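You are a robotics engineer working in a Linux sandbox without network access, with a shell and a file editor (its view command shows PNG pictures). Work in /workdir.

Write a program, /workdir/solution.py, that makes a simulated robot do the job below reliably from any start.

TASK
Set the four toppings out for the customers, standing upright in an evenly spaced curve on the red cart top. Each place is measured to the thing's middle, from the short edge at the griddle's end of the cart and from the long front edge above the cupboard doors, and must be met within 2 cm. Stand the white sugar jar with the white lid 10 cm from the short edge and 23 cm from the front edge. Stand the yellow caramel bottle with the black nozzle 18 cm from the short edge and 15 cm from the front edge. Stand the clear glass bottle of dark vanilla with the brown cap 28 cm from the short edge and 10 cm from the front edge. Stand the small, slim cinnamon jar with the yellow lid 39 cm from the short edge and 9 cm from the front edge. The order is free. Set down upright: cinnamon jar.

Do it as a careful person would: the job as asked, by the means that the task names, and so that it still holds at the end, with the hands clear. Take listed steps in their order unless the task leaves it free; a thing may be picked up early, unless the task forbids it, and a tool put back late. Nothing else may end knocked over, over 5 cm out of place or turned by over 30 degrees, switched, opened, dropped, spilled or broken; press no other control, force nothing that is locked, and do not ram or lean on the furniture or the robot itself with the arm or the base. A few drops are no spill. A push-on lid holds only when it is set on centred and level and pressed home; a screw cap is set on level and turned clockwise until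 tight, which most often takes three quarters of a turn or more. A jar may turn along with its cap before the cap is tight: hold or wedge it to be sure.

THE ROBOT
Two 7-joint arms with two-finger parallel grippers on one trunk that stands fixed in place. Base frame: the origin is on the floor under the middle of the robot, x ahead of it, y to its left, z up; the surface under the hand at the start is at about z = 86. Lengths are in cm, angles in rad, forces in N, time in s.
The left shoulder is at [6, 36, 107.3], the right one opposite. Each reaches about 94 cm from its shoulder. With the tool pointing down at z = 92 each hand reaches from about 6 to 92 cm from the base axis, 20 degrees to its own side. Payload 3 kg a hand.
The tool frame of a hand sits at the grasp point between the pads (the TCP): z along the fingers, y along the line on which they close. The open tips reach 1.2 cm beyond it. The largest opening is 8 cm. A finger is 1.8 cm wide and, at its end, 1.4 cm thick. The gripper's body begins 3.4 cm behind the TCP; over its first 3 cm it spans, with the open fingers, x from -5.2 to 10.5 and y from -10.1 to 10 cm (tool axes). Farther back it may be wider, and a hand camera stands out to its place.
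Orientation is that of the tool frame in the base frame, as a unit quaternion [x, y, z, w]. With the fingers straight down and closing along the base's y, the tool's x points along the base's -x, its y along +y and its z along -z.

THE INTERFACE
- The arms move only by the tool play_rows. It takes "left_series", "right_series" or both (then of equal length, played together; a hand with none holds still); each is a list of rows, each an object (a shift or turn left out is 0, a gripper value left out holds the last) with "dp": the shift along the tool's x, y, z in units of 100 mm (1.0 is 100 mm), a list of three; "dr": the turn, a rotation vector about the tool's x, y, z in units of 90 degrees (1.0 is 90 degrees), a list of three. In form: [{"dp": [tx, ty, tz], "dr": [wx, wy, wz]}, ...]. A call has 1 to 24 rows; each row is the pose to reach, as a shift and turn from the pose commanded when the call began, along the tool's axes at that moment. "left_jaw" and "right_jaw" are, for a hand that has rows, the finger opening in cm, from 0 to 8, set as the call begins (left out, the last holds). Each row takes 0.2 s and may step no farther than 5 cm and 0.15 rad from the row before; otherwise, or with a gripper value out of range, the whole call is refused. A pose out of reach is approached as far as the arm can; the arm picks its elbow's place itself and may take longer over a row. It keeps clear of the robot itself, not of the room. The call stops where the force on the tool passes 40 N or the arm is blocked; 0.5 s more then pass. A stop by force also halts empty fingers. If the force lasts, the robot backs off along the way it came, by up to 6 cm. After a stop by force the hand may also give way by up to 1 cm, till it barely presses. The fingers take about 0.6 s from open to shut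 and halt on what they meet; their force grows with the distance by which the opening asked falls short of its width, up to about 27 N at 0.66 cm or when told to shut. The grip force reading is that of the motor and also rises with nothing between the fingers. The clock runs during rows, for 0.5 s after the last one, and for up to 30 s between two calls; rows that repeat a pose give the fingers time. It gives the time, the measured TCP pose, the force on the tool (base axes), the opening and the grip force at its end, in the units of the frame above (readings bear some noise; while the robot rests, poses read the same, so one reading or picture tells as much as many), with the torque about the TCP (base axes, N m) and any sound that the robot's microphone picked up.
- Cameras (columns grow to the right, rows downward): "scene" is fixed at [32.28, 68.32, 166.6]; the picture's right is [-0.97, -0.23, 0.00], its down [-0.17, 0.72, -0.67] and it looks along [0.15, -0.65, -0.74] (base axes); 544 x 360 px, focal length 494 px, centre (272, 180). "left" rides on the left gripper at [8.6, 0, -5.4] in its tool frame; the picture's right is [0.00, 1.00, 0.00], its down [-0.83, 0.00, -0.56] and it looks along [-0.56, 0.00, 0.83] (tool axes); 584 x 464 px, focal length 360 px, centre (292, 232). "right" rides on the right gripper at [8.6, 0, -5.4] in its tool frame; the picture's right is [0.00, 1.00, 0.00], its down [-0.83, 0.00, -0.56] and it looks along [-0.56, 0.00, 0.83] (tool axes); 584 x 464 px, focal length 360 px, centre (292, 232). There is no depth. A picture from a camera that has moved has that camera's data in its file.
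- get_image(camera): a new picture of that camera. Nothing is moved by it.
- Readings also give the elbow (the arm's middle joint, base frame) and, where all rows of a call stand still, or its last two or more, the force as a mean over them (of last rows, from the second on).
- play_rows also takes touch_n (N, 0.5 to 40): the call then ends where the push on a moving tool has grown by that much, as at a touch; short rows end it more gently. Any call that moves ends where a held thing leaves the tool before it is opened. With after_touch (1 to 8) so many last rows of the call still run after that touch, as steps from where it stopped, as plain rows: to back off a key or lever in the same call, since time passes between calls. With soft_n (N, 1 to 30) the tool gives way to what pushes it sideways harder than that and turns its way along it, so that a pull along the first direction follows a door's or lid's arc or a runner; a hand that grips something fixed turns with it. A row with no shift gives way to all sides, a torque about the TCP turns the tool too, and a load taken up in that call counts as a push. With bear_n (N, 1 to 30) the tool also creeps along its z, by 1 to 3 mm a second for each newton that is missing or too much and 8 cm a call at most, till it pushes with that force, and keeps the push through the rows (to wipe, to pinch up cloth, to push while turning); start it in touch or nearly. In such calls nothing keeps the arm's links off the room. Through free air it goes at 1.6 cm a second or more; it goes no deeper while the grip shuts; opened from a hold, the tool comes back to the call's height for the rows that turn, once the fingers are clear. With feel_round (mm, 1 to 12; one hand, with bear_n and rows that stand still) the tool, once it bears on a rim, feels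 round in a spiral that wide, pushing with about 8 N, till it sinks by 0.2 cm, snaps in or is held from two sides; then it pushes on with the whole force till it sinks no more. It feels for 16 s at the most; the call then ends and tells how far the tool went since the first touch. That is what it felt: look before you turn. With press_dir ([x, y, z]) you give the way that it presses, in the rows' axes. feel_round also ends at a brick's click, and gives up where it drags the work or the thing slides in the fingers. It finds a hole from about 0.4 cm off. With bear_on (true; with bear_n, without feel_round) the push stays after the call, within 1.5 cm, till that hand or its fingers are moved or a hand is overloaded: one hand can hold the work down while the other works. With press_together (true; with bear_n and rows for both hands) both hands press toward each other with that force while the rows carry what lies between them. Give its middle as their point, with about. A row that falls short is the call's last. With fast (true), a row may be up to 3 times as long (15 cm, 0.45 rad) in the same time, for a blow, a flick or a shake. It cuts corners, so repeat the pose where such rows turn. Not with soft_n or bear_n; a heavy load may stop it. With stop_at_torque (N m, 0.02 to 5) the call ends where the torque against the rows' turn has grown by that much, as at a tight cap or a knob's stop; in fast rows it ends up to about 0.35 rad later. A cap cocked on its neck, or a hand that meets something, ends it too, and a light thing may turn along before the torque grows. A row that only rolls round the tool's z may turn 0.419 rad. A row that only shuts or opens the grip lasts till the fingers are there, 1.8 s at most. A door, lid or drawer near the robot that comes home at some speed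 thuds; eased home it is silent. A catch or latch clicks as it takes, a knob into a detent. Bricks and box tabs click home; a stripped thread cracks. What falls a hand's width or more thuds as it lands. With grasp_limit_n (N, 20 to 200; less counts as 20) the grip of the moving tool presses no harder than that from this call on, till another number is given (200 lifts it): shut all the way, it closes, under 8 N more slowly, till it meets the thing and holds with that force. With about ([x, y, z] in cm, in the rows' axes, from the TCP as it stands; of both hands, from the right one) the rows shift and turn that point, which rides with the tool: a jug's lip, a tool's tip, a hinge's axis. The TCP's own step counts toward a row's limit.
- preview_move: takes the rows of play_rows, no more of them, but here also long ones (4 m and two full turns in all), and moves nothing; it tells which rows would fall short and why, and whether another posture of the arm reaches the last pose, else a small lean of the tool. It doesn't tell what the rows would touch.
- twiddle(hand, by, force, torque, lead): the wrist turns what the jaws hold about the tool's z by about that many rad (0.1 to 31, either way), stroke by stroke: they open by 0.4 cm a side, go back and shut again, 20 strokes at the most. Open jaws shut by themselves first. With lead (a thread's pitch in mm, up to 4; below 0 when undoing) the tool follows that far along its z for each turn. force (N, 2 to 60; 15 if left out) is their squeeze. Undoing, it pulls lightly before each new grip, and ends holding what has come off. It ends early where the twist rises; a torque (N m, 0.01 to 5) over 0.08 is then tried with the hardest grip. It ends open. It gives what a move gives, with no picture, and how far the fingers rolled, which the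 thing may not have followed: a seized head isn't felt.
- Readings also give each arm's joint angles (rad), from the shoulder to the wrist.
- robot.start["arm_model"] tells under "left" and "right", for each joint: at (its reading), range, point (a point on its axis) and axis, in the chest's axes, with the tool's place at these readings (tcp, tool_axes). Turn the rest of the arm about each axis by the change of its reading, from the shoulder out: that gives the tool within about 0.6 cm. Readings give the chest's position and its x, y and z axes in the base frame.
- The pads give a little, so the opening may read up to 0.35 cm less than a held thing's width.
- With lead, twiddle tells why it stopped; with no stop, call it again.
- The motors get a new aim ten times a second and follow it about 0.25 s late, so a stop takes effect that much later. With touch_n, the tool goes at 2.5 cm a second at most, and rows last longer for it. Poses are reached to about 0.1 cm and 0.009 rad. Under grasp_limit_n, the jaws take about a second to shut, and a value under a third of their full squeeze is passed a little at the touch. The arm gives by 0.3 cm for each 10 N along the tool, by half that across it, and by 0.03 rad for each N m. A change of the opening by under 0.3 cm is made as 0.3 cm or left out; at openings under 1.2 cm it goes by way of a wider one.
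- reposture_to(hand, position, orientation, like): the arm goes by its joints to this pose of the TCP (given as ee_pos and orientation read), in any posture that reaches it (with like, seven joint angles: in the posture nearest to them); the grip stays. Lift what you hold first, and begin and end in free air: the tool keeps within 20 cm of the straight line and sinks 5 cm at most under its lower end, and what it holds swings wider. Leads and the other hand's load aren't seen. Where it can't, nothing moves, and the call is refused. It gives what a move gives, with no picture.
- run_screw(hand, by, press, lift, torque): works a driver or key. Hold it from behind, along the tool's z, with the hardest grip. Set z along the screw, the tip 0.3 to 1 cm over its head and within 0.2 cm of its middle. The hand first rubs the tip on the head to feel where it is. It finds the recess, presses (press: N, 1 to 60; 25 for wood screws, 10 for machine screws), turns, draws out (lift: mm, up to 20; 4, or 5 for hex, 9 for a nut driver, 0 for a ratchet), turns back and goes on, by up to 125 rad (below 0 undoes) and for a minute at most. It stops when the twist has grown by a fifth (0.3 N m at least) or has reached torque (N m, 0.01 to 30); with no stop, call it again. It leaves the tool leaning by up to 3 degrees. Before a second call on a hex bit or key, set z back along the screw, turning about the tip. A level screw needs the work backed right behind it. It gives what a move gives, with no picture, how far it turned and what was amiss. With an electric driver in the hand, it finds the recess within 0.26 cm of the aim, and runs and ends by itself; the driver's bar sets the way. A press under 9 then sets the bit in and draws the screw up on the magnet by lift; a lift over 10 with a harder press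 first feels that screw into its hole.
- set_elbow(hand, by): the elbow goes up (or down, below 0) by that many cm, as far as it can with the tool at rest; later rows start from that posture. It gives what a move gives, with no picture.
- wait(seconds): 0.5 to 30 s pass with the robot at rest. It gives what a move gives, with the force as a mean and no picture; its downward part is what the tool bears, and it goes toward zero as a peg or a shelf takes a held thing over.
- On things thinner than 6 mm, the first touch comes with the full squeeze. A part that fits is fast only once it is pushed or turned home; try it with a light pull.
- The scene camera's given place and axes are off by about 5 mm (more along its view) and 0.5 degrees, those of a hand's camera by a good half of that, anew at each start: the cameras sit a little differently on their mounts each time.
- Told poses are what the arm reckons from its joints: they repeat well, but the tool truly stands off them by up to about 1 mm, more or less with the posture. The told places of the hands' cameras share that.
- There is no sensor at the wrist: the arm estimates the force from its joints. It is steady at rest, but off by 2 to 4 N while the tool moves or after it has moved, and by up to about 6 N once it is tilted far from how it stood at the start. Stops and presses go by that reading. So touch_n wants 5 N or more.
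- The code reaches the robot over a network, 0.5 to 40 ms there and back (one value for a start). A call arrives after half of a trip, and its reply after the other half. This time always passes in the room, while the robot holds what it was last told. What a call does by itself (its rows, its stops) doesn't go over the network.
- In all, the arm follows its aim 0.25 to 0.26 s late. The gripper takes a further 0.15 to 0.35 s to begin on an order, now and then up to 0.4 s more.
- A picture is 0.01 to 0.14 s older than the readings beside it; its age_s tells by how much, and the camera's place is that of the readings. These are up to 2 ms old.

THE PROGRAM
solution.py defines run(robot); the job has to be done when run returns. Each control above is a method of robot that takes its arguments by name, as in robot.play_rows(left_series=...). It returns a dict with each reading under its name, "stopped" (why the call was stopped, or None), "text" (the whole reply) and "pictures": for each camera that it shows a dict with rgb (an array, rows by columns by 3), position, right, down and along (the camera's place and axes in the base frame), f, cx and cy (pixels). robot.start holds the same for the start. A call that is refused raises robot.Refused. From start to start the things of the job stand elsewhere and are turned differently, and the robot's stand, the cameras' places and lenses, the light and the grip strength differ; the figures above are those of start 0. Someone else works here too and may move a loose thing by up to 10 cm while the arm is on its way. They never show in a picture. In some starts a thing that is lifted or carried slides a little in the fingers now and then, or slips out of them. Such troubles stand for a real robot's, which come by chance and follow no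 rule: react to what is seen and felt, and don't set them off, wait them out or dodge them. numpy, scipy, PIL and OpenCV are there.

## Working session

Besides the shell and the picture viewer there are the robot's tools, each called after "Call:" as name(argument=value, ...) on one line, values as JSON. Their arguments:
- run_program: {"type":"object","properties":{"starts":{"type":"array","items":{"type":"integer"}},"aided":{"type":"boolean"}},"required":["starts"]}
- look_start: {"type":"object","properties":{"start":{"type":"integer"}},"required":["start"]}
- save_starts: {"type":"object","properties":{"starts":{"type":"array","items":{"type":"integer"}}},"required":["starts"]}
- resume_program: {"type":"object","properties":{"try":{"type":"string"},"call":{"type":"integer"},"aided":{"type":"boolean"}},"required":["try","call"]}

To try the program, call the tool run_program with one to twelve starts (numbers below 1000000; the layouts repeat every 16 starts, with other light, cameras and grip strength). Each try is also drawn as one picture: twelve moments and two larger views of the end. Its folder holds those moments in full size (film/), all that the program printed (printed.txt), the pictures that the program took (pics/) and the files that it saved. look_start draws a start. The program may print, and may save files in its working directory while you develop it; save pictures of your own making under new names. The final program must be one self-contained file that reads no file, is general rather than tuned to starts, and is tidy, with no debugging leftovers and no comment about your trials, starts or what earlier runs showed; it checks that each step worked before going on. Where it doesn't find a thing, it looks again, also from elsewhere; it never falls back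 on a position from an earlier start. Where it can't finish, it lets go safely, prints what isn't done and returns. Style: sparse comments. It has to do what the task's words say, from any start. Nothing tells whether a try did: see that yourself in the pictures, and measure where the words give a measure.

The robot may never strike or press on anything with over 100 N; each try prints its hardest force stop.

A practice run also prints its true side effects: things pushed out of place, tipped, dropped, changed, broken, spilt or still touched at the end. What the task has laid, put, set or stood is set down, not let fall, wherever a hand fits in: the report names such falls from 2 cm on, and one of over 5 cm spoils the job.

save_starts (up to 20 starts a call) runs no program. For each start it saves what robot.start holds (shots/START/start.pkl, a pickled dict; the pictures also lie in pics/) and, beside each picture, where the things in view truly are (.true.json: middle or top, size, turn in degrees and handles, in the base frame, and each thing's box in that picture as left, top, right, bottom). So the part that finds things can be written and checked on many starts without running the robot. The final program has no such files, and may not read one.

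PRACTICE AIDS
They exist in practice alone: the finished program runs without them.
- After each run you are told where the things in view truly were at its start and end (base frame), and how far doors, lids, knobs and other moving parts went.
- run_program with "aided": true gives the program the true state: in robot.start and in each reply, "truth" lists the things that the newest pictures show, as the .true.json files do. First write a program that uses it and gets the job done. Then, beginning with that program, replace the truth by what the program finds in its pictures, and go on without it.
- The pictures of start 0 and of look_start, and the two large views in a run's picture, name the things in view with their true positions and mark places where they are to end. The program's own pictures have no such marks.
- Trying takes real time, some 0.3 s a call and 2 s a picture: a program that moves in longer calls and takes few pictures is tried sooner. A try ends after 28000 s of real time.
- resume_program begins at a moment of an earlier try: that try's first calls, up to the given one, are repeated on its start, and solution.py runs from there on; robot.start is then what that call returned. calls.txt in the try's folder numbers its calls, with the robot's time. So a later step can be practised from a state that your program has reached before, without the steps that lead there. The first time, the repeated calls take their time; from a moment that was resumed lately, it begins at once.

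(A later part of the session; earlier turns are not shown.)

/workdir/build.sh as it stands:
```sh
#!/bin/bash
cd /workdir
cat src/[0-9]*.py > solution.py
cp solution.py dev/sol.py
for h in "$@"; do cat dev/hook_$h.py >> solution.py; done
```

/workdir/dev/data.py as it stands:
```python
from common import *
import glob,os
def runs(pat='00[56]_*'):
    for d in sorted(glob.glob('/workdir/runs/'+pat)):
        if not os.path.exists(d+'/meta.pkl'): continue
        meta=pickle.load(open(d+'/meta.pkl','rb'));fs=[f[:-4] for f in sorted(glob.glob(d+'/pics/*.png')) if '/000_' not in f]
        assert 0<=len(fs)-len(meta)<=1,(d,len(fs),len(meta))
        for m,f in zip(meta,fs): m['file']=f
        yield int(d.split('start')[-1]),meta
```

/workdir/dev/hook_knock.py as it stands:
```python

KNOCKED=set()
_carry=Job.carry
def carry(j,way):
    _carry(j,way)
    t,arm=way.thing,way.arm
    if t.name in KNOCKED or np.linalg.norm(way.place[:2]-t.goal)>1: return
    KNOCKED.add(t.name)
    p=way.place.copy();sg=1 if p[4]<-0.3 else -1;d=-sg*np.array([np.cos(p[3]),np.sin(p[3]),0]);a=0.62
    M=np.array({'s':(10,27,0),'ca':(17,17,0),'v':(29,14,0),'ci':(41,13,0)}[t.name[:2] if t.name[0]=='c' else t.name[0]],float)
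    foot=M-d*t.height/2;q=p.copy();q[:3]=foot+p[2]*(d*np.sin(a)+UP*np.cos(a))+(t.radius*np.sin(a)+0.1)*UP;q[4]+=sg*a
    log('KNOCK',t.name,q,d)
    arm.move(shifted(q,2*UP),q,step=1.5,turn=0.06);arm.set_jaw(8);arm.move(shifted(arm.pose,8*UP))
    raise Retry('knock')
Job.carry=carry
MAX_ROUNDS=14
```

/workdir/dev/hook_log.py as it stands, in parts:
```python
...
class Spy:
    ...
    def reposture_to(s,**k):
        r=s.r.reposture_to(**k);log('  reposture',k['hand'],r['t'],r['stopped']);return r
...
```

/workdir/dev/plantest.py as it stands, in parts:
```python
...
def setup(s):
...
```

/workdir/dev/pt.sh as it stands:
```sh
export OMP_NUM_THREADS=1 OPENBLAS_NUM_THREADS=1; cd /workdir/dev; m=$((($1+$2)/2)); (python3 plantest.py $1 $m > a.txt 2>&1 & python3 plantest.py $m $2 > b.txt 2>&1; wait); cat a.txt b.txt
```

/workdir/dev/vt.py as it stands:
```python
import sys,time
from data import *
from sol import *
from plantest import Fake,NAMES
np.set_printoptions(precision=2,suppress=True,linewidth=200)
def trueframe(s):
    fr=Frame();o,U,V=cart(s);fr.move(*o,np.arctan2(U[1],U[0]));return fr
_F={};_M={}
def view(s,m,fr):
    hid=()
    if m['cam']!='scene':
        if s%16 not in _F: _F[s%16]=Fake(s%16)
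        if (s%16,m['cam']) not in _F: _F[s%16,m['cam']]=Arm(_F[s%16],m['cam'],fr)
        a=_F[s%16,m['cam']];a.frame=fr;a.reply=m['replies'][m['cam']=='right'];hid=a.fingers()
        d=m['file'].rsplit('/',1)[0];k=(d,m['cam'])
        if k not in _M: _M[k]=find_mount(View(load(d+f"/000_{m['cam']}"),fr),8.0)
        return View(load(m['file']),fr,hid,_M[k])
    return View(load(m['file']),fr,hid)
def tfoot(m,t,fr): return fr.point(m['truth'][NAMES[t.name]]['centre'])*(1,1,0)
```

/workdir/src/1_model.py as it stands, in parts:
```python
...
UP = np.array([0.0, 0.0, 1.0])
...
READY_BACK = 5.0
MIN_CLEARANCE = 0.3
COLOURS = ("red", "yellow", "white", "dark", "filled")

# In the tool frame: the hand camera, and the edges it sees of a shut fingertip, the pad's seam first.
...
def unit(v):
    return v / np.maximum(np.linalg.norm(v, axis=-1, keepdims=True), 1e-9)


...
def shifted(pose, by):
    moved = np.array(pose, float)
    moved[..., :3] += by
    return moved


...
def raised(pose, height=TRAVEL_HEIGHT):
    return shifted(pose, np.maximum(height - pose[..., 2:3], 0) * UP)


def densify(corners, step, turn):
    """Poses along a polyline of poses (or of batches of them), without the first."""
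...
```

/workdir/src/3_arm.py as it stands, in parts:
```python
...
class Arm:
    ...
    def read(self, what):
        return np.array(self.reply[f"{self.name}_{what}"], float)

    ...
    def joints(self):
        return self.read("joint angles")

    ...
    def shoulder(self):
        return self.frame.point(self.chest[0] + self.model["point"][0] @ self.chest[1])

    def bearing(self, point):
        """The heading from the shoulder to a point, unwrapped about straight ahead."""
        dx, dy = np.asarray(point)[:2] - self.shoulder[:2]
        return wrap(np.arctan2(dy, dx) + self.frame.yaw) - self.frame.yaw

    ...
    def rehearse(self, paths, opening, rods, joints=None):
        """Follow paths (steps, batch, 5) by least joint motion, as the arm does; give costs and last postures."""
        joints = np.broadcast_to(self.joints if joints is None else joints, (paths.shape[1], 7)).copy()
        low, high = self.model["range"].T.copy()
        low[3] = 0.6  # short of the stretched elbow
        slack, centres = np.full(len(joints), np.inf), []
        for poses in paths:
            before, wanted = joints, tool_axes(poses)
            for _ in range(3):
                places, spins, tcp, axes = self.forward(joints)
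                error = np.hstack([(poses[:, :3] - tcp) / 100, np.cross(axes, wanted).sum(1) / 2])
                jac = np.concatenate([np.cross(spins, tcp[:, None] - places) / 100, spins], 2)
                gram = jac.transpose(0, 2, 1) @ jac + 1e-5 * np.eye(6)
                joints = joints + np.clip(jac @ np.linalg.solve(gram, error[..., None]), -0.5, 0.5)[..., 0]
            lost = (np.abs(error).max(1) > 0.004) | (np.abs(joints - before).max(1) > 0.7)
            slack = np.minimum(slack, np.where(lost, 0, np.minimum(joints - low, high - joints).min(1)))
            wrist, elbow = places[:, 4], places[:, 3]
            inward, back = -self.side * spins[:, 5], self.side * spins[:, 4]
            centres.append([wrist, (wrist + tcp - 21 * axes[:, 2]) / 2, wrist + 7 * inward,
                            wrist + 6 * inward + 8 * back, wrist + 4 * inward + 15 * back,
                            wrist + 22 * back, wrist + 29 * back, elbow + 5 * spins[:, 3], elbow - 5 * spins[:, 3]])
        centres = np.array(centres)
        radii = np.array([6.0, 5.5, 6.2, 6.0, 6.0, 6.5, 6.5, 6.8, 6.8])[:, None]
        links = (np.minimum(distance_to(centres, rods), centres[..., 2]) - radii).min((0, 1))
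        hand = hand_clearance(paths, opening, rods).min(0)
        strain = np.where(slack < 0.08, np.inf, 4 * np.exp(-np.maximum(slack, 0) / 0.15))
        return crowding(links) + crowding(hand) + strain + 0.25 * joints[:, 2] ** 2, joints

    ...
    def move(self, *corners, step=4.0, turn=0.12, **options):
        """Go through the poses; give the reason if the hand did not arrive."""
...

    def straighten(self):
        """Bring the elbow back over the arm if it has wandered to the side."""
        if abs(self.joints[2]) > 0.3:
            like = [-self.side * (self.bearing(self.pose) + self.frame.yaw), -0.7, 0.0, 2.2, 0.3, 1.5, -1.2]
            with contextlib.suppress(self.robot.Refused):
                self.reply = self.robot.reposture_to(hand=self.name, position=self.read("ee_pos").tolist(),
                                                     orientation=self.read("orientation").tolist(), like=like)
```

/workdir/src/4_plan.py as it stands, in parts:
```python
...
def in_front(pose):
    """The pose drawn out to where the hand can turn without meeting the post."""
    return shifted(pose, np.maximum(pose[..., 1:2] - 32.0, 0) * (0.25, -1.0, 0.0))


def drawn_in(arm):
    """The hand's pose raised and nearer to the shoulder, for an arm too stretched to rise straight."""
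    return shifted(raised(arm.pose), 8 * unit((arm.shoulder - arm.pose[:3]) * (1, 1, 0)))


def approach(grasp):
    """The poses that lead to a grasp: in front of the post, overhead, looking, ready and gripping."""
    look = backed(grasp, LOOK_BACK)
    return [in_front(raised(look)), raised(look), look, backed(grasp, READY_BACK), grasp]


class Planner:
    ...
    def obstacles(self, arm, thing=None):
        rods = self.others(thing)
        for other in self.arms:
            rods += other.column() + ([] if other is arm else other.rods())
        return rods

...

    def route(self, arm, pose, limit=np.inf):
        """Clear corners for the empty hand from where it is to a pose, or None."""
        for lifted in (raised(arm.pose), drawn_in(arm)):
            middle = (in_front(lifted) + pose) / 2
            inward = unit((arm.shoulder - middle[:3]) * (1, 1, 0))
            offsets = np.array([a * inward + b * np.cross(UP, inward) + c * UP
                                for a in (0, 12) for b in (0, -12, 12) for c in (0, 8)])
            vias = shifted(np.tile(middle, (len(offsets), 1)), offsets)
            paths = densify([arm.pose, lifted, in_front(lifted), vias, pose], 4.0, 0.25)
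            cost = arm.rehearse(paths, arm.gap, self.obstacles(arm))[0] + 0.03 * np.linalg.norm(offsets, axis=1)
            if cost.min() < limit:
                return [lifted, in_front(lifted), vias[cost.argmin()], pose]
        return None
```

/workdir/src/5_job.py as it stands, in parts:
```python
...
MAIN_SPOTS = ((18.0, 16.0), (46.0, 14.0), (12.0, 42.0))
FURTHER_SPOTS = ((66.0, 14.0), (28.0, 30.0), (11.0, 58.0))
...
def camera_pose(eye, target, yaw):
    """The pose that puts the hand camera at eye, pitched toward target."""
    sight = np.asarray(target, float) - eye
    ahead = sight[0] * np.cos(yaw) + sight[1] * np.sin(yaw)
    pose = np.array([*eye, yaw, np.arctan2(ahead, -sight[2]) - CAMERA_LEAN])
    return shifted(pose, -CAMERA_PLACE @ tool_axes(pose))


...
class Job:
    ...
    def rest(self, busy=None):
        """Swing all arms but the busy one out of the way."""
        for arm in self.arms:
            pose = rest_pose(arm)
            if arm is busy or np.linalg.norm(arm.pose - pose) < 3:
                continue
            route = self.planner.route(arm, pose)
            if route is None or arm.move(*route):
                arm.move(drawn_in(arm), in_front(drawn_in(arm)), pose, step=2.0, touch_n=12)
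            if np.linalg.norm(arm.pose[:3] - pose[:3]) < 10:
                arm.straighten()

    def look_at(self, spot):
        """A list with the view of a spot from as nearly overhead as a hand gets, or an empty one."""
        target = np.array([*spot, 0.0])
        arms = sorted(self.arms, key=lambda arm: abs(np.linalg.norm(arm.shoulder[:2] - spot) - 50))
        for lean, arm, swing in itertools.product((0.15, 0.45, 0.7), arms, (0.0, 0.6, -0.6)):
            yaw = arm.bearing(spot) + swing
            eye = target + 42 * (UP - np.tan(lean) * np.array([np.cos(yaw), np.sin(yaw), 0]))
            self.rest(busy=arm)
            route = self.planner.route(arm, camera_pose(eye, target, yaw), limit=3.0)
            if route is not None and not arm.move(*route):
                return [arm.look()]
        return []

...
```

Call:
run_program(starts=[71,75], aided=true)

```text
start 71: the program ran to its end; ended at 238 s after 164 calls; force stops 0; side effects: caramel bottle tipped; cinnamon tipped; picture: runs/013_start71/film.png
truly, at the start (base frame, cm): vanilla bottle middle [82.4, -29.0, 93.7], turned 41.0 degrees; caramel sauce bottle middle [56.1, 22.0, 92.1], turned 17.0 degrees; sugar jar middle [77.8, 37.6, 92.8], turned 66.0 degrees; cinnamon jar middle [62.4, 1.3, 91.0], turned -71.0 degrees; black nozzle cap middle [56.1, 22.0, 100.2], turned 17.0 degrees; paper tray middle [77.8, 21.7, 98.1], turned -41.0 degrees; paper tray middle [77.8, 21.7, 97.9], turned -41.0 degrees; paper tray middle [77.8, 21.7, 97.7], turned -41.0 degrees; paper tray middle [77.8, 21.7, 97.5], turned -41.0 degrees; paper tray middle [77.8, 21.7, 97.3], turned -41.0 degrees; paper tray middle [77.8, 21.7, 97.1], turned -41.0 degrees; paper tray pack middle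 [77.8, 21.7, 94.0], turned -41.0 degrees; lid middle [62.4, 1.3, 95.4], turned -71.0 degrees; white sugar lid middle [77.8, 37.6, 99.4], turned 66.0 degrees; paper tray pack middle [77.8, 21.7, 88.7], turned -41.0 degrees; paper napkin middle [89.0, 41.5, 91.7], its own corners [[80.4, 41.6, 91.7], [88.8, 32.9, 91.7], [97.5, 41.3, 91.7], [89.1, 50.0, 91.7]], 100% lying open
truly, at the end (base frame, cm): vanilla bottle middle [82.4, -29.0, 93.7], turned 41.0 degrees; cart front strip top [118.8, -66.4, 86.0], turned -45.0 degrees; caramel sauce bottle middle [52.3, 5.8, 88.4], turned -20.0 degrees; sugar jar middle [77.8, 37.6, 92.8], turned 66.0 degrees; cinnamon jar middle [69.7, -13.9, 88.2], turned -57.0 degrees; brown vanilla cap middle [82.4, -29.0, 100.9], turned 41.0 degrees; lid middle [73.4, -11.4, 88.2], turned -57.0 degrees; black nozzle cap middle [49.6, -1.8, 88.4], turned -20.0 degrees; ladle middle [90.7, -11.0, 104.6], turned -95.0 degrees; thermostat dial middle [87.8, -16.0, 93.3], turned to 0.0 degrees (shut 0.0, open 240.0); griddle power switch middle [96.5, -23.7, 93.4], turned to -14.0 degrees (shut -14.0, open 14.0); paper tray middle [77.8, 21.7, 98.1], turned -41.0 degrees; paper tray middle [77.8, 21.7, 97.9], turned -41.0 degrees; paper tray middle [77.8, 21.7, 97.7], turned -41.0 degrees; paper tray middle [77.8, 21.7, 97.5], turned -41.0 degrees; paper tray middle [77.8, 21.7, 97.3], turned -41.0 degrees
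truly, parts that move: thermostat dial turns from 0 (shut) to 240 (open) degrees: 0 at the start, 0 to 0 on the way, 0 at the end; griddle power switch turns from -14 (shut) to 14 (open) degrees: -14 at the start, -14 to -14 on the way, -14 at the end
Looking again: knock
Looking again: knock
Looking again: nothing in sight can be moved
Looking again: nothing in sight can be moved
Stopping: no safe move is left
NOT DONE: the sugar jar stands 10.8 cm from the short edge and 57.1 cm from the front edge
NOT DONE: the caramel bottle lies 12.6 cm from the short edge and 22.1 cm from the front edge
NOT DONE: the vanilla bottle stands 61.3 cm from the short edge and 13.0 cm from the front edge
NOT DONE: the cinnamon jar lies 40.6 cm from the short edge and 10.0 cm from the front edge

start 75: the program ran to its end; ended at 439 s after 257 calls; force stops 0; side effects: vanilla bottle tipped; cinnamon tipped; vanilla bottle was dropped, not set down; picture: runs/013_start75/film.png
truly, at the start (base frame, cm): vanilla bottle middle [41.9, -24.4, 93.7], turned 0.0 degrees; caramel sauce bottle middle [60.4, 19.3, 92.1], turned -156.0 degrees; sugar jar middle [86.6, 16.5, 92.8], turned 21.0 degrees; cinnamon jar middle [54.7, 5.9, 91.0], turned 21.0 degrees; ladle middle [61.3, -27.0, 104.6], turned -140.0 degrees; black nozzle cap middle [60.4, 19.3, 100.2], turned -156.0 degrees; thermostat dial middle [55.7, -28.5, 93.3], turned to 0.0 degrees (shut 0.0, open 240.0); brown vanilla cap middle [41.9, -24.4, 100.9], turned 0.0 degrees; lid middle [54.7, 5.9, 95.4], turned 21.0 degrees; crepe griddle middle [78.6, -28.5, 94.2], turned -90.0 degrees; griddle power switch middle [56.4, -40.0, 93.4], turned to -14.0 degrees (shut -14.0, open 14.0); paper tray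 middle [75.4, 5.3, 98.1], turned -86.0 degrees; paper tray middle [75.4, 5.3, 97.9], turned -86.0 degrees; paper tray middle [75.4, 5.3, 97.7], turned -86.0 degrees; paper tray middle [75.4, 5.3, 97.5], turned -86.0 degrees; paper tray middle [75.4, 5.3, 97.3], turned -86.0 degrees
truly, at the end (base frame, cm): vanilla bottle middle [45.5, -0.3, 88.4], turned 122.0 degrees; cart front strip top [42.0, -86.0, 86.0], turned -90.0 degrees; caramel sauce bottle middle [44.6, 9.3, 92.1], turned -173.0 degrees; sugar jar middle [52.6, 17.4, 92.8], turned 96.0 degrees; cinnamon jar middle [43.6, -15.1, 88.2], turned 34.0 degrees; ladle middle [61.3, -27.0, 104.6], turned -140.0 degrees; white sugar lid middle [52.6, 17.4, 99.4], turned 96.0 degrees; black nozzle cap middle [44.6, 9.3, 100.2], turned -173.0 degrees; thermostat dial middle [55.7, -28.5, 93.3], turned to 0.0 degrees (shut 0.0, open 240.0); griddle power switch middle [56.4, -40.0, 93.4], turned to -14.0 degrees (shut -14.0, open 14.0); lid middle [46.1, -18.8, 88.2], turned 34.0 degrees
truly, parts that move: thermostat dial turns from 0 (shut) to 240 (open) degrees: 0 at the start, 0 to 0 on the way, 0 at the end; griddle power switch turns from -14 (shut) to 14 (open) degrees: -14 at the start, -14 to -14 on the way, -14 at the end
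Looking again: knock
Looking again: knock
Looking again: knock
Looking again: knock
Looking again: nothing in sight can be moved
Looking again: nothing in sight can be moved
Stopping: no safe move is left
Done: the sugar jar stands 10.0 cm from the short edge and 23.0 cm from the front edge
Done: the caramel bottle stands 18.0 cm from the short edge and 15.1 cm from the front edge
NOT DONE: the vanilla bottle lies 31.7 cm from the short edge and 9.2 cm from the front edge
NOT DONE: the cinnamon jar lies 38.1 cm from the short edge and 11.4 cm from the front edge
```

```bash
cd /workdir; for s in 71 75; do grep -E "PLAN|KNOCK|TRUE|\['" runs/013_start$s/log.txt | grep -v "touch_n': 5" | cut -c1-170; echo; done
```

```text
PLAN cinnamon jar right 1.4 [25.67 20.44  9.2   1.36  0.  ] [39.    9.    9.2   1.37  0.  ] [35.   12.43 12.2   1.37  0.  ]
KNOCK cinnamon jar [41.03 13.17  8.87  1.37 -0.62] [0.2  0.98 0.  ]
  mv r 61.1 22 {'touch_n': 12} [40.08 11.36 19.25] gap 8.0 [-0.5, -1.7, -1.3] ['right hand out of reach, approached as far as the arm can: row 2 (row 2: joint 4 at its en
  mv r 61.9 21 {'touch_n': 12} [40.07 11.23 19.44] gap 8.0 [-0.4, -2.0, -1.4] ['right hand out of reach, approached as far as the arm can: row 1 (row 1: joint 4 at its en
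  mv r 62.7 21 {'touch_n': 12} [39.94 11.17 19.62] gap 8.0 [-1.8, -1.6, 0.3] ['right hand out of reach, approached as far as the arm can: row 1 (row 1: joint 4 at its end
  mv r 63.6 20 {'touch_n': 12} [39.98 11.04 19.78] gap 8.0 [-1.4, -2.3, -1.9] ['right hand out of reach, approached as far as the arm can: row 1 (row 1: joint 4 at its en
    TRUE cinnamon jar [25.6  20.55  5.  ] -> [41.49 14.91  2.2 ] tilt 90
  mv r 69.6 20 {'touch_n': 12} [39.91 10.97 19.88] gap 8.0 [1.1, 0.0, -1.9] ['right hand out of reach, approached as far as the arm can: row 1 (row 1: joint 4 at its end 
  mv r 70.4 20 {'touch_n': 12} [39.85 10.95 20.09] gap 8.0 [-2.1, -2.6, -0.8] ['right hand out of reach, approached as far as the arm can: row 1 (row 1: joint 4 at its en
  mv r 71.3 20 {'touch_n': 12} [39.77 10.83 20.19] gap 8.0 [-1.2, -1.8, -2.8] ['right hand out of reach, approached as far as the arm can: row 1 (row 1: joint 4 at its en
  mv r 72.2 20 {'touch_n': 12} [39.76 10.69 20.37] gap 8.0 [0.0, -2.2, -0.8] ['right hand out of reach, approached as far as the arm can: row 1 (row 1: joint 4 at its end
  mv r 73.0 20 {'touch_n': 12} [39.75 10.67 20.53] gap 8.0 [-0.9, -2.7, -2.0] ['right hand out of reach, approached as far as the arm can: row 1 (row 1: joint 4 at its en
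  mv r 73.8 20 {'touch_n': 12} [39.72 10.55 20.64] gap 8.0 [-1.1, -1.7, -0.5] ['right hand out of reach, approached as far as the arm can: row 1 (row 1: joint 4 at its en
  mv r 74.7 20 {'touch_n': 12} [39.6  10.5  20.83] gap 8.0 [-0.7, -1.9, -1.3] ['right hand out of reach, approached as far as the arm can: row 1 (row 1: joint 4 at its en
  mv r 75.4 20 {'touch_n': 12} [39.58 10.38 20.97] gap 8.0 [-1.4, -3.6, -1.1] ['right hand out of reach, approached as far as the arm can: row 1 (row 1: joint 4 at its en
  mv r 76.2 20 {'touch_n': 12} [39.52 10.34 21.07] gap 8.0 [-0.8, -2.8, -0.5] ['right hand out of reach, approached as far as the arm can: row 1 (row 1: joint 4 at its en
  mv r 80.0 20 {'touch_n': 12} [39.55 10.25 21.21] gap 8.0 [-2.4, -0.7, -1.5] ['right hand out of reach, approached as far as the arm can: row 1 (row 1: joint 4 at its en
  mv r 80.8 20 {'touch_n': 12} [39.4  10.19 21.37] gap 8.0 [-2.7, -3.0, -1.6] ['right hand out of reach, approached as far as the arm can: row 1 (row 1: joint 4 at its en
  mv r 91.7 20 {'touch_n': 12} [39.4  10.13 21.49] gap 8.0 [-1.1, -2.5, -1.4] ['right hand out of reach, approached as far as the arm can: row 1 (row 1: joint 4 at its en
  mv r 95.5 20 {'touch_n': 12} [39.37 10.02 21.61] gap 8.0 [-0.2, -1.8, -0.1] ['right hand out of reach, approached as far as the arm can: row 1 (row 1: joint 4 at its en
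PLAN caramel bottle left 4.6 [ 6.47 30.67 11.9   2.6  -0.79] [18.   15.   11.9   2.   -0.79] [16.85 16.57 14.9   2.06 -0.79]
KNOCK caramel bottle [16.4  18.31 11.21  2.   -0.17] [ 0.42 -0.91 -0.  ]
  mv l 124.7 5 {'left_jaw': 8.0} [16.36 18.27 11.13] gap 8.0 [1.1, -0.1, 0.7] ['heard: thud']
  mv r 127.7 20 {'touch_n': 12} [39.26 10.   21.73] gap 8.0 [-1.2, -1.9, -0.5] ['right hand out of reach, approached as far as the arm can: row 1 (row 1: joint 4 at its e
  mv r 128.4 20 {'touch_n': 12} [39.23  9.87 21.83] gap 8.0 [-1.6, -1.9, -1.2] ['right hand out of reach, approached as far as the arm can: row 1 (row 1: joint 4 at its e
  mv r 129.3 20 {'touch_n': 12} [39.28  9.83 21.94] gap 8.0 [0.1, -2.4, -2.2] ['right hand out of reach, approached as far as the arm can: row 1 (row 1: joint 4 at its en
  mv r 135.3 20 {'touch_n': 12} [39.18  9.69 22.09] gap 8.0 [-1.3, -1.7, -0.2] ['right hand out of reach, approached as far as the arm can: row 1 (row 1: joint 4 at its e
    TRUE caramel sauce bottle [ 6.48 30.73  6.1 ] -> [15.27 16.63  2.4 ] tilt 90
  mv r 141.3 20 {'touch_n': 12} [39.14  9.67 22.21] gap 8.0 [-1.1, -2.6, -3.3] ['right hand out of reach, approached as far as the arm can: row 1 (row 1: joint 4 at its e
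  mv r 142.1 20 {'touch_n': 12} [39.08  9.61 22.29] gap 8.0 [-2.5, -1.0, -3.7] ['right hand out of reach, approached as far as the arm can: row 1 (row 1: joint 4 at its e
  mv r 142.9 20 {'touch_n': 12} [39.06  9.47 22.42] gap 8.0 [0.6, -0.5, -3.4] ['right hand out of reach, approached as far as the arm can: row 1 (row 1: joint 4 at its en
  mv r 143.8 20 {'touch_n': 12} [38.96  9.44 22.48] gap 8.0 [-1.1, 0.2, -2.0] ['right hand out of reach, approached as far as the arm can: row 1 (row 1: joint 4 at its en
  mv r 144.6 20 {'touch_n': 12} [39.    9.36 22.62] gap 8.0 [-0.1, 0.7, 0.2] ['right hand out of reach, approached as far as the arm can: row 1 (row 1: joint 4 at its end
  mv r 145.3 20 {'touch_n': 12} [38.91  9.32 22.7 ] gap 8.0 [-0.5, -0.5, 0.0] ['right hand out of reach, approached as far as the arm can: row 1 (row 1: joint 4 at its en
  mv r 146.2 20 {'touch_n': 12} [38.88  9.17 22.83] gap 8.0 [-1.4, -2.8, -1.9] ['right hand out of reach, approached as far as the arm can: row 1 (row 1: joint 4 at its e
  mv r 147.0 20 {'touch_n': 12} [38.87  9.18 22.91] gap 8.0 [-0.2, -2.1, -1.0] ['right hand out of reach, approached as far as the arm can: row 1 (row 1: joint 4 at its e
  mv r 147.8 20 {'touch_n': 12} [38.76  9.16 23.01] gap 8.0 [0.3, -0.8, -2.0] ['right hand out of reach, approached as far as the arm can: row 1 (row 1: joint 4 at its en
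  mv r 151.9 20 {'touch_n': 12} [38.71  9.07 23.09] gap 8.0 [0.7, -1.9, -0.8] ['right hand out of reach, approached as far as the arm can: row 1 (row 1: joint 4 at its en
  mv r 152.7 20 {'touch_n': 12} [38.65  8.96 23.19] gap 8.0 [0.4, -3.1, -1.8] ['right hand out of reach, approached as far as the arm can: row 1 (row 1: joint 4 at its en
  mv r 163.4 20 {'touch_n': 12} [38.65  8.8  23.27] gap 8.0 [-0.1, -2.4, -1.0] ['right hand out of reach, approached as far as the arm can: row 1 (row 1: joint 4 at its e
  mv r 169.0 20 {'touch_n': 12} [38.59  8.85 23.38] gap 8.0 [0.0, -2.8, -0.9] ['right hand out of reach, approached as far as the arm can: row 1 (row 1: joint 4 at its en
PLAN none
  mv r 170.7 20 {'touch_n': 12} [38.56  8.74 23.48] gap 8.0 [-2.9, -0.9, -0.9] ['right hand out of reach, approached as far as the arm can: row 1 (row 1: joint 4 at its e
  mv r 171.6 20 {'touch_n': 12} [38.53  8.71 23.5 ] gap 8.0 [-1.8, -1.3, -2.0] ['right hand out of reach, approached as far as the arm can: row 1 (row 1: joint 4 at its e
  mv r 172.5 20 {'touch_n': 12} [38.48  8.6  23.66] gap 8.0 [-1.7, -1.0, -1.3] ['right hand out of reach, approached as far as the arm can: row 1 (row 1: joint 4 at its e
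  mv r 173.6 19 {'touch_n': 12} [38.48  8.56 23.69] gap 8.0 [0.0, -2.3, 0.2] ['right hand out of reach, approached as far as the arm can: row 1 (row 1: joint 4 at its end
  mv r 179.5 19 {'touch_n': 12} [38.39  8.42 23.8 ] gap 8.0 [-2.0, -0.3, -0.6] ['right hand out of reach, approached as far as the arm can: row 1 (row 1: joint 4 at its e
  mv r 180.3 19 {'touch_n': 12} [38.39  8.43 23.79] gap 8.0 [-2.0, -0.2, -0.7] ['right hand out of reach, approached as far as the arm can: row 1 (row 1: joint 4 at its e
  mv r 181.2 19 {'touch_n': 12} [38.3   8.34 23.89] gap 8.0 [-2.3, -2.2, -2.1] ['right hand out of reach, approached as far as the arm can: row 1 (row 1: joint 4 at its e
  mv r 182.0 19 {'touch_n': 12} [38.3   8.3  23.98] gap 8.0 [-1.4, -3.9, -2.1] ['right hand out of reach, approached as far as the arm can: row 1 (row 1: joint 4 at its e
  mv r 182.8 19 {'touch_n': 12} [38.21  8.2  24.05] gap 8.0 [-1.0, -1.3, -0.1] ['right hand out of reach, approached as far as the arm can: row 1 (row 1: joint 4 at its e
  mv r 183.6 19 {'touch_n': 12} [38.22  8.2  24.13] gap 8.0 [-2.7, -0.9, 0.9] ['right hand out of reach, approached as far as the arm can: row 1 (row 1: joint 4 at its en
  mv r 184.5 19 {'touch_n': 12} [38.15  8.08 24.19] gap 8.0 [-0.9, -0.8, -0.8] ['right hand out of reach, approached as far as the arm can: row 1 (row 1: joint 4 at its e
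  mv r 185.3 19 {'touch_n': 12} [38.15  8.1  24.27] gap 8.0 [-1.1, -1.3, -2.3] ['right hand out of reach, approached as far as the arm can: row 1 (row 1: joint 4 at its e
  mv r 186.1 19 {'touch_n': 12} [38.13  7.95 24.28] gap 8.0 [-1.4, -0.7, -1.2] ['right hand out of reach, approached as far as the arm can: row 1 (row 1: joint 4 at its e
  mv r 190.1 19 {'touch_n': 12} [38.01  7.96 24.34] gap 8.0 [-1.5, -1.6, -1.6] ['right hand out of reach, approached as far as the arm can: row 1 (row 1: joint 4 at its e
  mv r 190.8 19 {'touch_n': 12} [37.97  7.88 24.43] gap 8.0 [-2.4, -1.8, -1.8] ['right hand out of reach, approached as far as the arm can: row 1 (row 1: joint 4 at its e
  mv r 199.9 19 {'touch_n': 12} [38.02  7.79 24.54] gap 8.0 [-1.2, -2.0, 0.3] ['right hand out of reach, approached as far as the arm can: row 1 (row 1: joint 4 at its en
  mv r 202.2 19 {'touch_n': 12} [37.92  7.77 24.55] gap 8.0 [-0.2, -1.0, -1.0] ['right hand out of reach, approached as far as the arm can: row 1 (row 1: joint 4 at its e
PLAN none
  mv r 203.9 19 {'touch_n': 12} [37.89  7.75 24.64] gap 8.0 [-0.2, 0.7, -2.6] ['right hand out of reach, approached as far as the arm can: row 1 (row 1: joint 4 at its en
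  mv r 204.7 19 {'touch_n': 12} [37.85  7.6  24.64] gap 8.0 [-1.8, -2.1, -1.2] ['right hand out of reach, approached as far as the arm can: row 1 (row 1: joint 4 at its e
  mv r 205.4 19 {'touch_n': 12} [37.75  7.58 24.77] gap 8.0 [-2.7, -1.8, -1.0] ['right hand out of reach, approached as far as the arm can: row 1 (row 1: joint 4 at its e
  mv r 206.3 19 {'touch_n': 12} [37.75  7.51 24.74] gap 8.0 [-0.9, -2.5, -0.8] ['right hand out of reach, approached as far as the arm can: row 1 (row 1: joint 4 at its e
  mv r 212.3 19 {'touch_n': 12} [37.73  7.38 24.87] gap 8.0 [-3.6, -3.8, -3.1] ['right hand out of reach, approached as far as the arm can: row 1 (row 1: joint 4 at its e
  mv r 213.1 19 {'touch_n': 12} [37.7   7.42 24.87] gap 8.0 [-2.8, -2.6, -1.8] ['right hand out of reach, approached as far as the arm can: row 1 (row 1: joint 4 at its e
  mv r 213.9 19 {'touch_n': 12} [37.68  7.3  25.  ] gap 8.0 [-0.5, -1.1, -2.1] ['right hand out of reach, approached as far as the arm can: row 1 (row 1: joint 4 at its e
  mv r 214.8 18 {'touch_n': 12} [37.66  7.3  24.99] gap 8.0 [-0.6, -0.8, -1.9] ['right hand out of reach, approached as far as the arm can: row 1 (row 1: joint 4 at its e
  mv r 215.6 19 {'touch_n': 12} [37.58  7.28 25.07] gap 8.0 [-0.2, -1.2, -2.6] ['right hand out of reach, approached as far as the arm can: row 1 (row 1: joint 4 at its e
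  mv r 216.4 18 {'touch_n': 12} [37.57  7.28 25.07] gap 8.0 [-0.2, -1.0, -2.6] ['right hand out of reach, approached as far as the arm can: row 1 (row 1: joint 4 at its e
  mv r 217.3 18 {'touch_n': 12} [37.5   7.15 25.11] gap 8.0 [0.4, -0.9, -2.4] ['right hand out of reach, approached as far as the arm can: row 1 (row 1: joint 4 at its en
  mv r 218.1 18 {'touch_n': 12} [37.53  7.14 25.11] gap 8.0 [0.5, -0.9, -2.4] ['right hand out of reach, approached as far as the arm can: row 1 (row 1: joint 4 at its en
  mv r 219.6 18 {'touch_n': 12} [37.39  7.17 25.21] gap 8.0 [-1.2, -3.1, -0.4] ['right hand out of reach, approached as far as the arm can: row 1 (row 1: joint 4 at its e
  mv r 223.4 18 {'touch_n': 12} [37.36  7.1  25.2 ] gap 8.0 [-2.1, -1.6, -4.6] ['right hand out of reach, approached as far as the arm can: row 1 (row 1: joint 4 at its e
  mv r 224.9 18 {'touch_n': 12} [37.48  7.05 25.19] gap 8.0 [-1.0, -1.9, -3.8] ['right hand out of reach, approached as far as the arm can: row 1 (row 1: joint 4 at its e
  mv r 235.7 19 {'touch_n': 12} [37.46  7.02 25.2 ] gap 8.0 [-0.2, -1.8, -2.4] ['right hand out of reach, approached as far as the arm can: row 1 (row 1: joint 4 at its e
  mv r 237.9 18 {'touch_n': 12} [37.46  7.   25.25] gap 8.0 [-0.7, -1.4, -1.3] ['right hand out of reach, approached as far as the arm can: row 1 (row 1: joint 4 at its e
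PLAN none

PLAN cinnamon jar left 2.5 [21.52 25.09  9.2   1.54  0.26] [39.    9.    9.2   0.6   0.26] [37.25 10.61 12.2   0.69  0.26]
KNOCK cinnamon jar [41.14 13.1   8.87  0.6  -0.36] [0.83 0.56 0.  ]
    TRUE cinnamon jar [21.34 25.01  5.  ] -> [42.33 13.89  2.2 ] tilt 90
PLAN caramel bottle left 2.9 [ 8.05 30.79 11.9   2.58 -0.79] [18.   15.   11.9   2.27 -0.79] [17.   16.58 14.9   2.3  -0.79]
KNOCK caramel bottle [16.07 18.1  11.21  2.27 -0.17] [ 0.65 -0.76 -0.  ]
  mv l 124.2 5 {'left_jaw': 8.0} [16.07 18.07 11.21] gap 8.01 [2.7, -0.1, 0.4] ['heard: thud']
    TRUE caramel sauce bottle [ 8.05 30.82  6.1 ] -> [16.54 17.61  2.4 ] tilt 90
PLAN caramel bottle left 4.2 [20.27 13.3   2.45 -0.87 -0.73] [17.98 16.01 11.9  -0.87  0.84] [19.12 14.66 12.56 -0.87  0.05]
    TRUE caramel sauce bottle [16.54 17.71  2.4 ] -> [18.04 15.91  6.1 ] tilt 0
PLAN caramel bottle right 1.7 [18.01 15.97 11.9   1.11 -0.79] [18.   15.   11.9   1.12 -0.79] [18.   15.1  14.9   1.12 -0.79]
    TRUE caramel sauce bottle [17.94 15.91  6.1 ] -> [17.93 14.91  6.1 ] tilt 0
PLAN sugar jar left 6.7 [10.87 56.89 13.2  -1.03 -0.42] [10.   23.   13.2  -0.38 -0.42] [10.09 26.39 16.2  -0.45 -0.42]
KNOCK sugar jar [ 9.61 27.16 12.79 -0.38  0.2 ] [-0.93  0.37 -0.  ]
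    TRUE sugar jar [10.88 56.92  6.8 ] -> [18.44 23.61  6.8 ] tilt 0
PLAN sugar jar left 3.6 [18.49 23.61 13.    0.79  0.  ] [10.   23.   13.    1.45  0.  ] [10.2  32.04 16.    1.38  0.  ]
    TRUE sugar jar [18.34 23.61  6.8 ] -> [ 9.84 22.92  6.8 ] tilt 0
PLAN vanilla bottle right 3.5 [51.67 12.4  14.7   1.36 -0.26] [56.    8.   14.7   1.53 -0.26] [55.57  8.44 17.7   1.51 -0.26]
    TRUE vanilla bottle [51.53 12.18  7.7 ] -> [56.03  7.98  7.7 ] tilt 0
PLAN vanilla bottle right 3.6 [56.09  8.03 14.7   1.53 -0.26] [28.   10.   14.7   2.12 -0.26] [36.01  3.42 17.7   1.94 -0.26]
KNOCK vanilla bottle [28.67 14.55 13.52  2.12 -0.88] [-0.52  0.86  0.  ]
  mv r 379.0 5 {'right_jaw': 8.0} [28.55 14.64 13.98] gap 7.98 [-2.9, -1.1, 13.9] ['heard: thud']
    TRUE vanilla bottle [56.03  7.98  7.7 ] -> [27.54 15.8   2.4 ] tilt 91
PLAN none
PLAN none
PLAN none
```

```bash
cd /workdir; head -14 runs/010_start68/log.txt | cut -c1-330; grep -c "out of reach" runs/00[89]*/log.txt runs/010*/log.txt | grep -v ":0"; grep -m1 "joint 4" runs/013_start71/log.txt; cd dev; python3 -c "
from vt import *
for s,meta in runs('013_start71'):
    for k in (14,20): r=meta[k]['replies'][1];print(r['right_joint angles'],r['right_elbow'])
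for s,meta in list(runs('00[89]*'))+list(runs('010*')):
    print(s,min((m['replies'][i][n+'_joint angles'][3],m['tag']) for m in meta for i,n in enumerate(('left','right'))),end='; ')
"
```

```text
  mv l 2.6 9  [35.95 22.08 49.  ] gap 8.0 [-0.2, 0.2, -0.1] 
  mv r 4.7 7  [ 36.05 -21.96  48.99] gap 8.0 [-0.2, 0.2, -1.0] 
  mv l 8.6 14  [-2.67 17.47 40.62] gap 8.0 [0.4, 1.1, 0.5] 
  mv r 11.9 14  [52.85 15.52 40.17] gap 8.0 [0.1, 1.9, 0.9] 
  mv l 14.7 10  [17.28 15.38 33.35] gap 8.0 [-1.8, 0.8, 1.9] 
 look_at (18.0, 16.0) [array([13.58, 11.57, 41.77])]
  mv l 17.5 10  [-3.97 15.33 40.76] gap 8.0 [0.7, 1.1, -0.2] 
  mv r 20.4 12  [46.37 13.12 33.46] gap 8.0 [-0.9, -1.1, -0.1] 
 look_at (46.0, 14.0) [array([48.01,  8.09, 42.53])]
  mv r 23.5 12  [53.05 15.36 40.14] gap 8.0 [-1.0, 0.6, -0.8] 
  mv l 27.8 16  [12.06 40.51 33.48] gap 8.0 [-1.0, 1.6, 0.8] ['left hand out of reach, approached as far as the arm can: row 16 (row 16: the arm is stretched; short by 0.5 cm and 0.017 rad)']
 look_at (12.0, 42.0) [array([13.17, 35.28, 41.85])]
frame [24.38 22.35 86.  ] -90.06 views 5 [array([-0.16,  0.1 ,  0.24]), array([ 0.12,  0.1 , -0.38])]
  mv l 42.4 20 {'touch_n': 12} [-3.96 15.27 40.89] gap 8.0 [-1.0, 0.6, 1.1] 
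runs/010_start68/log.txt:1
  mv r 61.1 22 {'touch_n': 12} [40.08 11.36 19.25] gap 8.0 [-0.5, -1.7, -1.3] ['right hand out of reach, approached as far as the arm can: row 2 (row 2: joint 4 at its end (1 is at the shoulder); short by 0.7 cm and 0.0 rad)']
[0.321, 1.25, 1.367, 0.106, -1.482, 2.501, -0.246] [32.38, -18.69, 115.71]
[0.319, 1.246, 1.422, 0.11, -1.538, 2.522, -0.248] [32.3, -18.7, 116.18]
35 (1.098, 'pick sugar jar'); 37 (1.08, 'spot'); 38 (0.967, 'spot'); 39 (0.908, 'spot'); 40 (0.92, 'spot'); 41 (0.73, 'pick sugar jar'); 42 (0.979, 'spot'); 43 (1.059, 'pick sugar jar'); 44 (0.77, 'spot'); 45 (1.075, 'pick sugar jar'); 46 (0.768, 'spot'); 47 (0.7, 'spot'); 48 (1.038, 'pick sugar jar'); 49 (1.194, 'pick sugar jar'); 50 (0.792, 'spot'); 58 (1.073, 'pick sugar jar'); 65 (1.19, 'pick sugar jar'); 66 (0.805, 'spot'); 67 (1.093, 'pick sugar jar'); 68 (0.494, 'spot'); 69 (1.079, 'pick vanilla bottle'); 70 (0.941, 'spot'); 
```

```bash
cd /workdir && python3 - <<'E'
p='src/3_arm.py';s=open(p).read()
a=s.index("    def straighten")
s=s[:a]+'''    def reposture(self, point, like):
        position = self.frame.origin + Rotation.from_euler("z", self.frame.yaw).apply(point)
        with contextlib.suppress(self.robot.Refused):
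            self.reply = self.robot.reposture_to(hand=self.name, position=position.tolist(),
                                                 orientation=self.read("orientation").tolist(),
                                                 like=[float(angle) for angle in like])

    def draw_in(self):
        """Raise the hand toward the shoulder; an elbow that is stretched through only bends back by its joints."""
        pose = shifted(raised(self.pose), 8 * unit((self.shoulder - self.pose[:3]) * (1, 1, 0)))
        if self.joints[3] > STRETCHED_ELBOW:
            self.move(pose, step=2.0, touch_n=12)
        if self.joints[3] <= STRETCHED_ELBOW:
            self.reposture(pose[:3], [*self.joints[:3], 1.1, *self.joints[4:]])

    def straighten(self):
        """Bring the elbow back over the arm if it has wandered to the side."""
        if abs(self.joints[2]) > 0.3:
            swing = -self.side * (self.bearing(self.pose) + self.frame.yaw)
            self.reposture(self.pose[:3], [swing, -0.7, 0.0, 2.2, 0.3, 1.5, -1.2])


'''
s=s.replace("low[3] = 0.6  # short of the stretched elbow","low[3] = STRETCHED_ELBOW")
open(p,'w').write(s)
p='src/1_model.py';s=open(p).read()
s=s.replace("MIN_CLEARANCE = 0.3\n","MIN_CLEARANCE = 0.3\nSTRETCHED_ELBOW = 0.6\n")
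open(p,'w').write(s)
p='src/4_plan.py';s=open(p).read()
a=s.index("def drawn_in");b=s.index("def approach")
s=s[:a]+s[b:]
a=s.index("    def route(self, arm")
s=s[:a]+'''    def route(self, arm, pose, limit=np.inf):
        """Clear corners for the empty hand from where it is to a pose, or None."""
        start = arm.pose
        lifted = in_front(raised(start))
        middle = (lifted + pose) / 2
        inward = unit((arm.shoulder - middle[:3]) * (1, 1, 0))
        offsets = np.array([a * inward + b * np.cross(UP, inward) + c * UP
                            for a in (0, 12) for b in (0, -12, 12) for c in (0, 8)])
        vias = shifted(np.tile(middle, (len(offsets), 1)), offsets)
        paths = densify([start, raised(start), lifted, vias, pose], 4.0, 0.25)
        cost = arm.rehearse(paths, arm.gap, self.obstacles(arm))[0] + 0.03 * np.linalg.norm(offsets, axis=1)
        return [raised(start), lifted, vias[cost.argmin()], pose] if cost.min() < limit else None


'''
open(p,'w').write(s)
p='src/5_job.py';s=open(p).read()
s=s.replace("""                arm.move(drawn_in(arm), in_front(drawn_in(arm)), pose, step=2.0, touch_n=12)
""","""                arm.draw_in()
                route = self.planner.route(arm, pose) or [in_front(arm.pose), pose]
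                arm.move(*route, step=2.0, touch_n=12)
""")
s=s.replace("limit=3.0)","limit=1.3)").replace("(0.15, 0.45, 0.7), arms","(0.15, 0.3, 0.45, 0.7), arms")
open(p,'w').write(s)
p='dev/hook_knock.py';s=open(p).read()
s=s.replace("if t.name in KNOCKED or","if t.name in KNOCKED or t.name[:2] in ('su','ca') or any(o.foot is not None and not o.upright for o in j.things) or")
open(p,'w').write(s)
E
./build.sh log knock; cd dev; cat > lmap.py <<'E'
from plantest import *
for s in range(16):
    arms,things,P=setup(s);out=[]
    for spot in MAIN_SPOTS+FURTHER_SPOTS:
        o=[]
        for lim in (3.0,1.3):
            target = np.array([*spot, 0.0]);r='-'
            A = sorted(arms, key=lambda arm: abs(np.linalg.norm(arm.shoulder[:2] - spot) - 50))
            for lean, arm, swing in itertools.product((0.15, 0.3,0.45, 0.7), A, (0.0, 0.6, -0.6)):
                yaw = arm.bearing(spot) + swing
                eye = target + 42 * (UP - np.tan(lean) * np.array([np.cos(yaw), np.sin(yaw), 0]))
                route = P.route(arm, camera_pose(eye, target, yaw), limit=lim)
                if route: 
                    q=arm.rehearse(densify([arm.pose,*route],4,.12)[:,None],8,[])[1][0];r=f'{arm.name[0]}{eye[0]:.0f},{eye[1]:.0f} q{q[3]:.1f}';break
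            if r not in o: o.append(r)
        out.append('>'.join(o))
    print(s,*out,sep=' | ')
E
python3 lmap.py
```

```text
0 | l14,11 q2.0 | r49,9 q2.2 | l10,36 q1.1 | r66,8 q2.3 | l24,25 q1.2 | l6,38 q1.2>l18,39 q1.1
1 | r18,10 q2.2 | r42,9 q2.0 | r13,36 q1.3 | r61,11 q1.4 | r27,24 q1.8 | r13,38 q1.4
2 | l12,15 q1.5 | r43,8 q0.8 | l7,38 q1.3 | r53,-1 q1.3 | l16,26 q1.3 | l8,38 q1.6
3 | l12,14 q1.1 | r37,-4 q1.3 | l2,34 q1.2 | r44,-13 q1.7 | l10,22 q1.3 | l9,38 q1.0
4 | l14,11 q1.7 | r48,8 q2.1 | l7,30 q1.2 | r65,8 q2.1 | r31,25 q1.2 | l0,24 q1.8
5 | l12,14 q1.1 | r37,-4 q1.3 | l2,34 q1.2 | r44,-13 q1.7 | l10,22 q1.3 | l9,38 q1.0
6 | l12,14 q1.0 | r37,-4 q1.0 | l3,33 q0.9 | r45,-14 q1.5 | l10,20 q1.2 | l-11,30 q1.8
7 | l12,15 q1.2 | r40,3 q1.0 | l7,38 q0.7>l10,36 q1.0 | r43,-12 q1.8 | l21,19 q0.8>l9,23 q1.4 | l8,38 q1.3
8 | l12,15 q1.2 | r40,3 q1.0 | l10,36 q0.9 | r43,-12 q1.8 | l21,19 q0.8>l9,23 q1.4 | l8,38 q1.3
9 | l12,14 q0.3>l14,11 q0.9 | r36,-3 q1.2 | l2,34 q0.9 | r42,-12 q1.5 | l9,22 q1.0 | l8,38 q0.9>l-13,32 q1.8
10 | l12,14 q1.1 | r37,-4 q1.3 | l2,34 q1.2 | r44,-13 q1.7 | l10,22 q1.3 | l9,38 q1.0
11 | l15,11 q1.7 | r49,8 q1.9 | l8,30 q1.0 | r66,8 q2.0 | l21,19 q1.3 | l3,24 q1.7
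12 | l12,15 q1.5 | r43,8 q0.8 | l7,38 q1.3 | r53,-1 q1.3 | l16,26 q1.3 | l8,38 q1.6
13 | l12,14 q1.1 | r37,-4 q1.3 | l2,34 q1.2 | r44,-13 q1.7 | l10,22 q1.3 | l9,38 q1.0
14 | l12,15 q1.5 | r43,8 q0.8>r47,8 q1.0 | l7,38 q1.3 | r53,-1 q1.3 | l16,26 q1.3 | l8,38 q1.6
15 | l12,15 q1.3 | r40,11 q0.7>r39,3 q1.3 | l7,39 q1.0 | r52,-1 q1.1 | l16,26 q0.9 | l7,38 q1.5
```

```bash
cd /workdir && sed -i 's/np.abs(error).max(1) > 0.004/np.abs(error).max(1) > 0.001/' src/3_arm.py && sed -i 's/if route is not None and not arm.move(\*route):/if route is not None and arm.reaches(route) and not arm.move(*route):/' src/5_job.py && ./build.sh log knock && bash dev/pt.sh 0 16; cd dev; python3 lmap.py | cut -d'|' -f1-4
```

```text
0 van r c2 r6.7 t0 | car l c3 c3.4 t-45 | cin l c7 p2.6 t0 | sug l c6 r1.8 t-24 4s
1 cin r c4 c4.5 t-30 | car r c2 p3.9 t-45 | sug r c4 r1.8 t0 | van r c5 r2.7 t-30 3s
2 cin r c3 p3.5 t15 | van r c3 r3.2 t0 | car r c4 p3.2 t-45 | sug l c6 r1.8 t-24 6s
3 van r c1 p12.3 t0 | car r c4 p3.2 t-45 | sug l c6 r1.8 t-24 | cin l c12 p1.2 t-15 H4 5s
4 van-ASIDE r c3 c5.4 t-30 | cin l c2 c6.7 t15 | car l c3 r3.3 t-45 | van r c6 r2.5 t-30 | sug l c6 r1.8 t-24 9s
5 cin r c2 c5.1 t0 | van r c3 r3.3 t0 | car r c3 p4.1 t-45 | sug l c6 r1.8 t-24 5s
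6 cin l c5 p2.1 t15 | van r c3 r2.4 t15 | car l c3 p3.8 t-45 | sug l c7 r1.8 t-24 5s
7 cin r c1 p6.0 t0 | car l c3 p3.2 t-45 | van r c4 r3.2 t30 | sug l c6 r1.8 t-24 5s
8 cin r c2 p4.7 t15 | van r c3 r3.3 t15 | car r c3 p4.0 t-45 | sug l c6 r1.9 t-24 5s
9 cin r c2 c6.6 t15 | van r c3 r3.1 t15 | car r c3 p4.2 t-45 | sug l c8 r1.8 t-35 5s
10 van-ASIDE r c1 p6.8 t15 | cin r c1 c5.2 t0 | van r c2 r4.1 t15 | car l c3 p3.2 t-45 | sug l c6 r1.8 t-24 8s
11 cin l c3 p3.5 t0 | car l c3 p3.2 t-45 | van r c3 r3.3 t0 | sug l c7 r1.8 t-24 5s
12 van r c1 p8.7 t0 | cin r c7 c2.8 t-15 H4 | car r c4 p3.2 t-45 | sug l c6 r1.8 t-24 6s
13 van r c1 r10.4 t0 | cin r c7 c2.5 t-15 H4 | car l c3 p4.0 t-45 | sug l c6 r1.8 t-24 5s
14 van-ASIDE r c1 c9.2 t0 | cin r c2 c5.0 t0 | car l c2 r3.5 t-45 | van r c3 r3.2 t0 | sug l c6 r1.8 t-24 5s
15 cin r c2 p4.1 t15 | van r c3 r3.9 t15 | car r c3 p4.3 t-45 | sug l c6 r1.8 t-24 5s
0 | l14,11 q2.0 | r49,9 q2.2 | l10,36 q1.1 
1 | r18,10 q2.2 | r42,9 q2.0 | r13,36 q1.3 
2 | l12,15 q1.5 | r43,8 q0.8 | l7,38 q1.3 
3 | l12,14 q1.1 | r37,-4 q1.3 | l2,34 q1.2 
4 | l14,11 q1.7 | r48,8 q2.1 | l7,30 q1.2 
5 | l12,14 q1.1 | r37,-4 q1.3 | l2,34 q1.2 
6 | l12,14 q1.0 | r37,-4 q1.0 | l3,33 q0.9 
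7 | l12,15 q1.2 | r40,3 q1.0 | l7,38 q0.7>l10,36 q1.0 
8 | l12,15 q1.2 | r40,3 q1.0 | l10,36 q0.9 
9 | l14,11 q0.9 | r36,-3 q1.2 | l2,34 q0.9 
10 | l12,14 q1.1 | r37,-4 q1.3 | l2,34 q1.2 
11 | l15,11 q1.7 | r49,8 q1.9 | l8,30 q1.0 
12 | l12,15 q1.5 | r43,8 q0.8 | l7,38 q1.3 
13 | l12,14 q1.1 | r37,-4 q1.3 | l2,34 q1.2 
14 | l12,15 q1.5 | r43,8 q0.8>r47,8 q1.0 | l7,38 q1.3 
15 | l12,15 q1.3 | r40,11 q0.7>r39,3 q1.3 | l7,39 q1.0 
```

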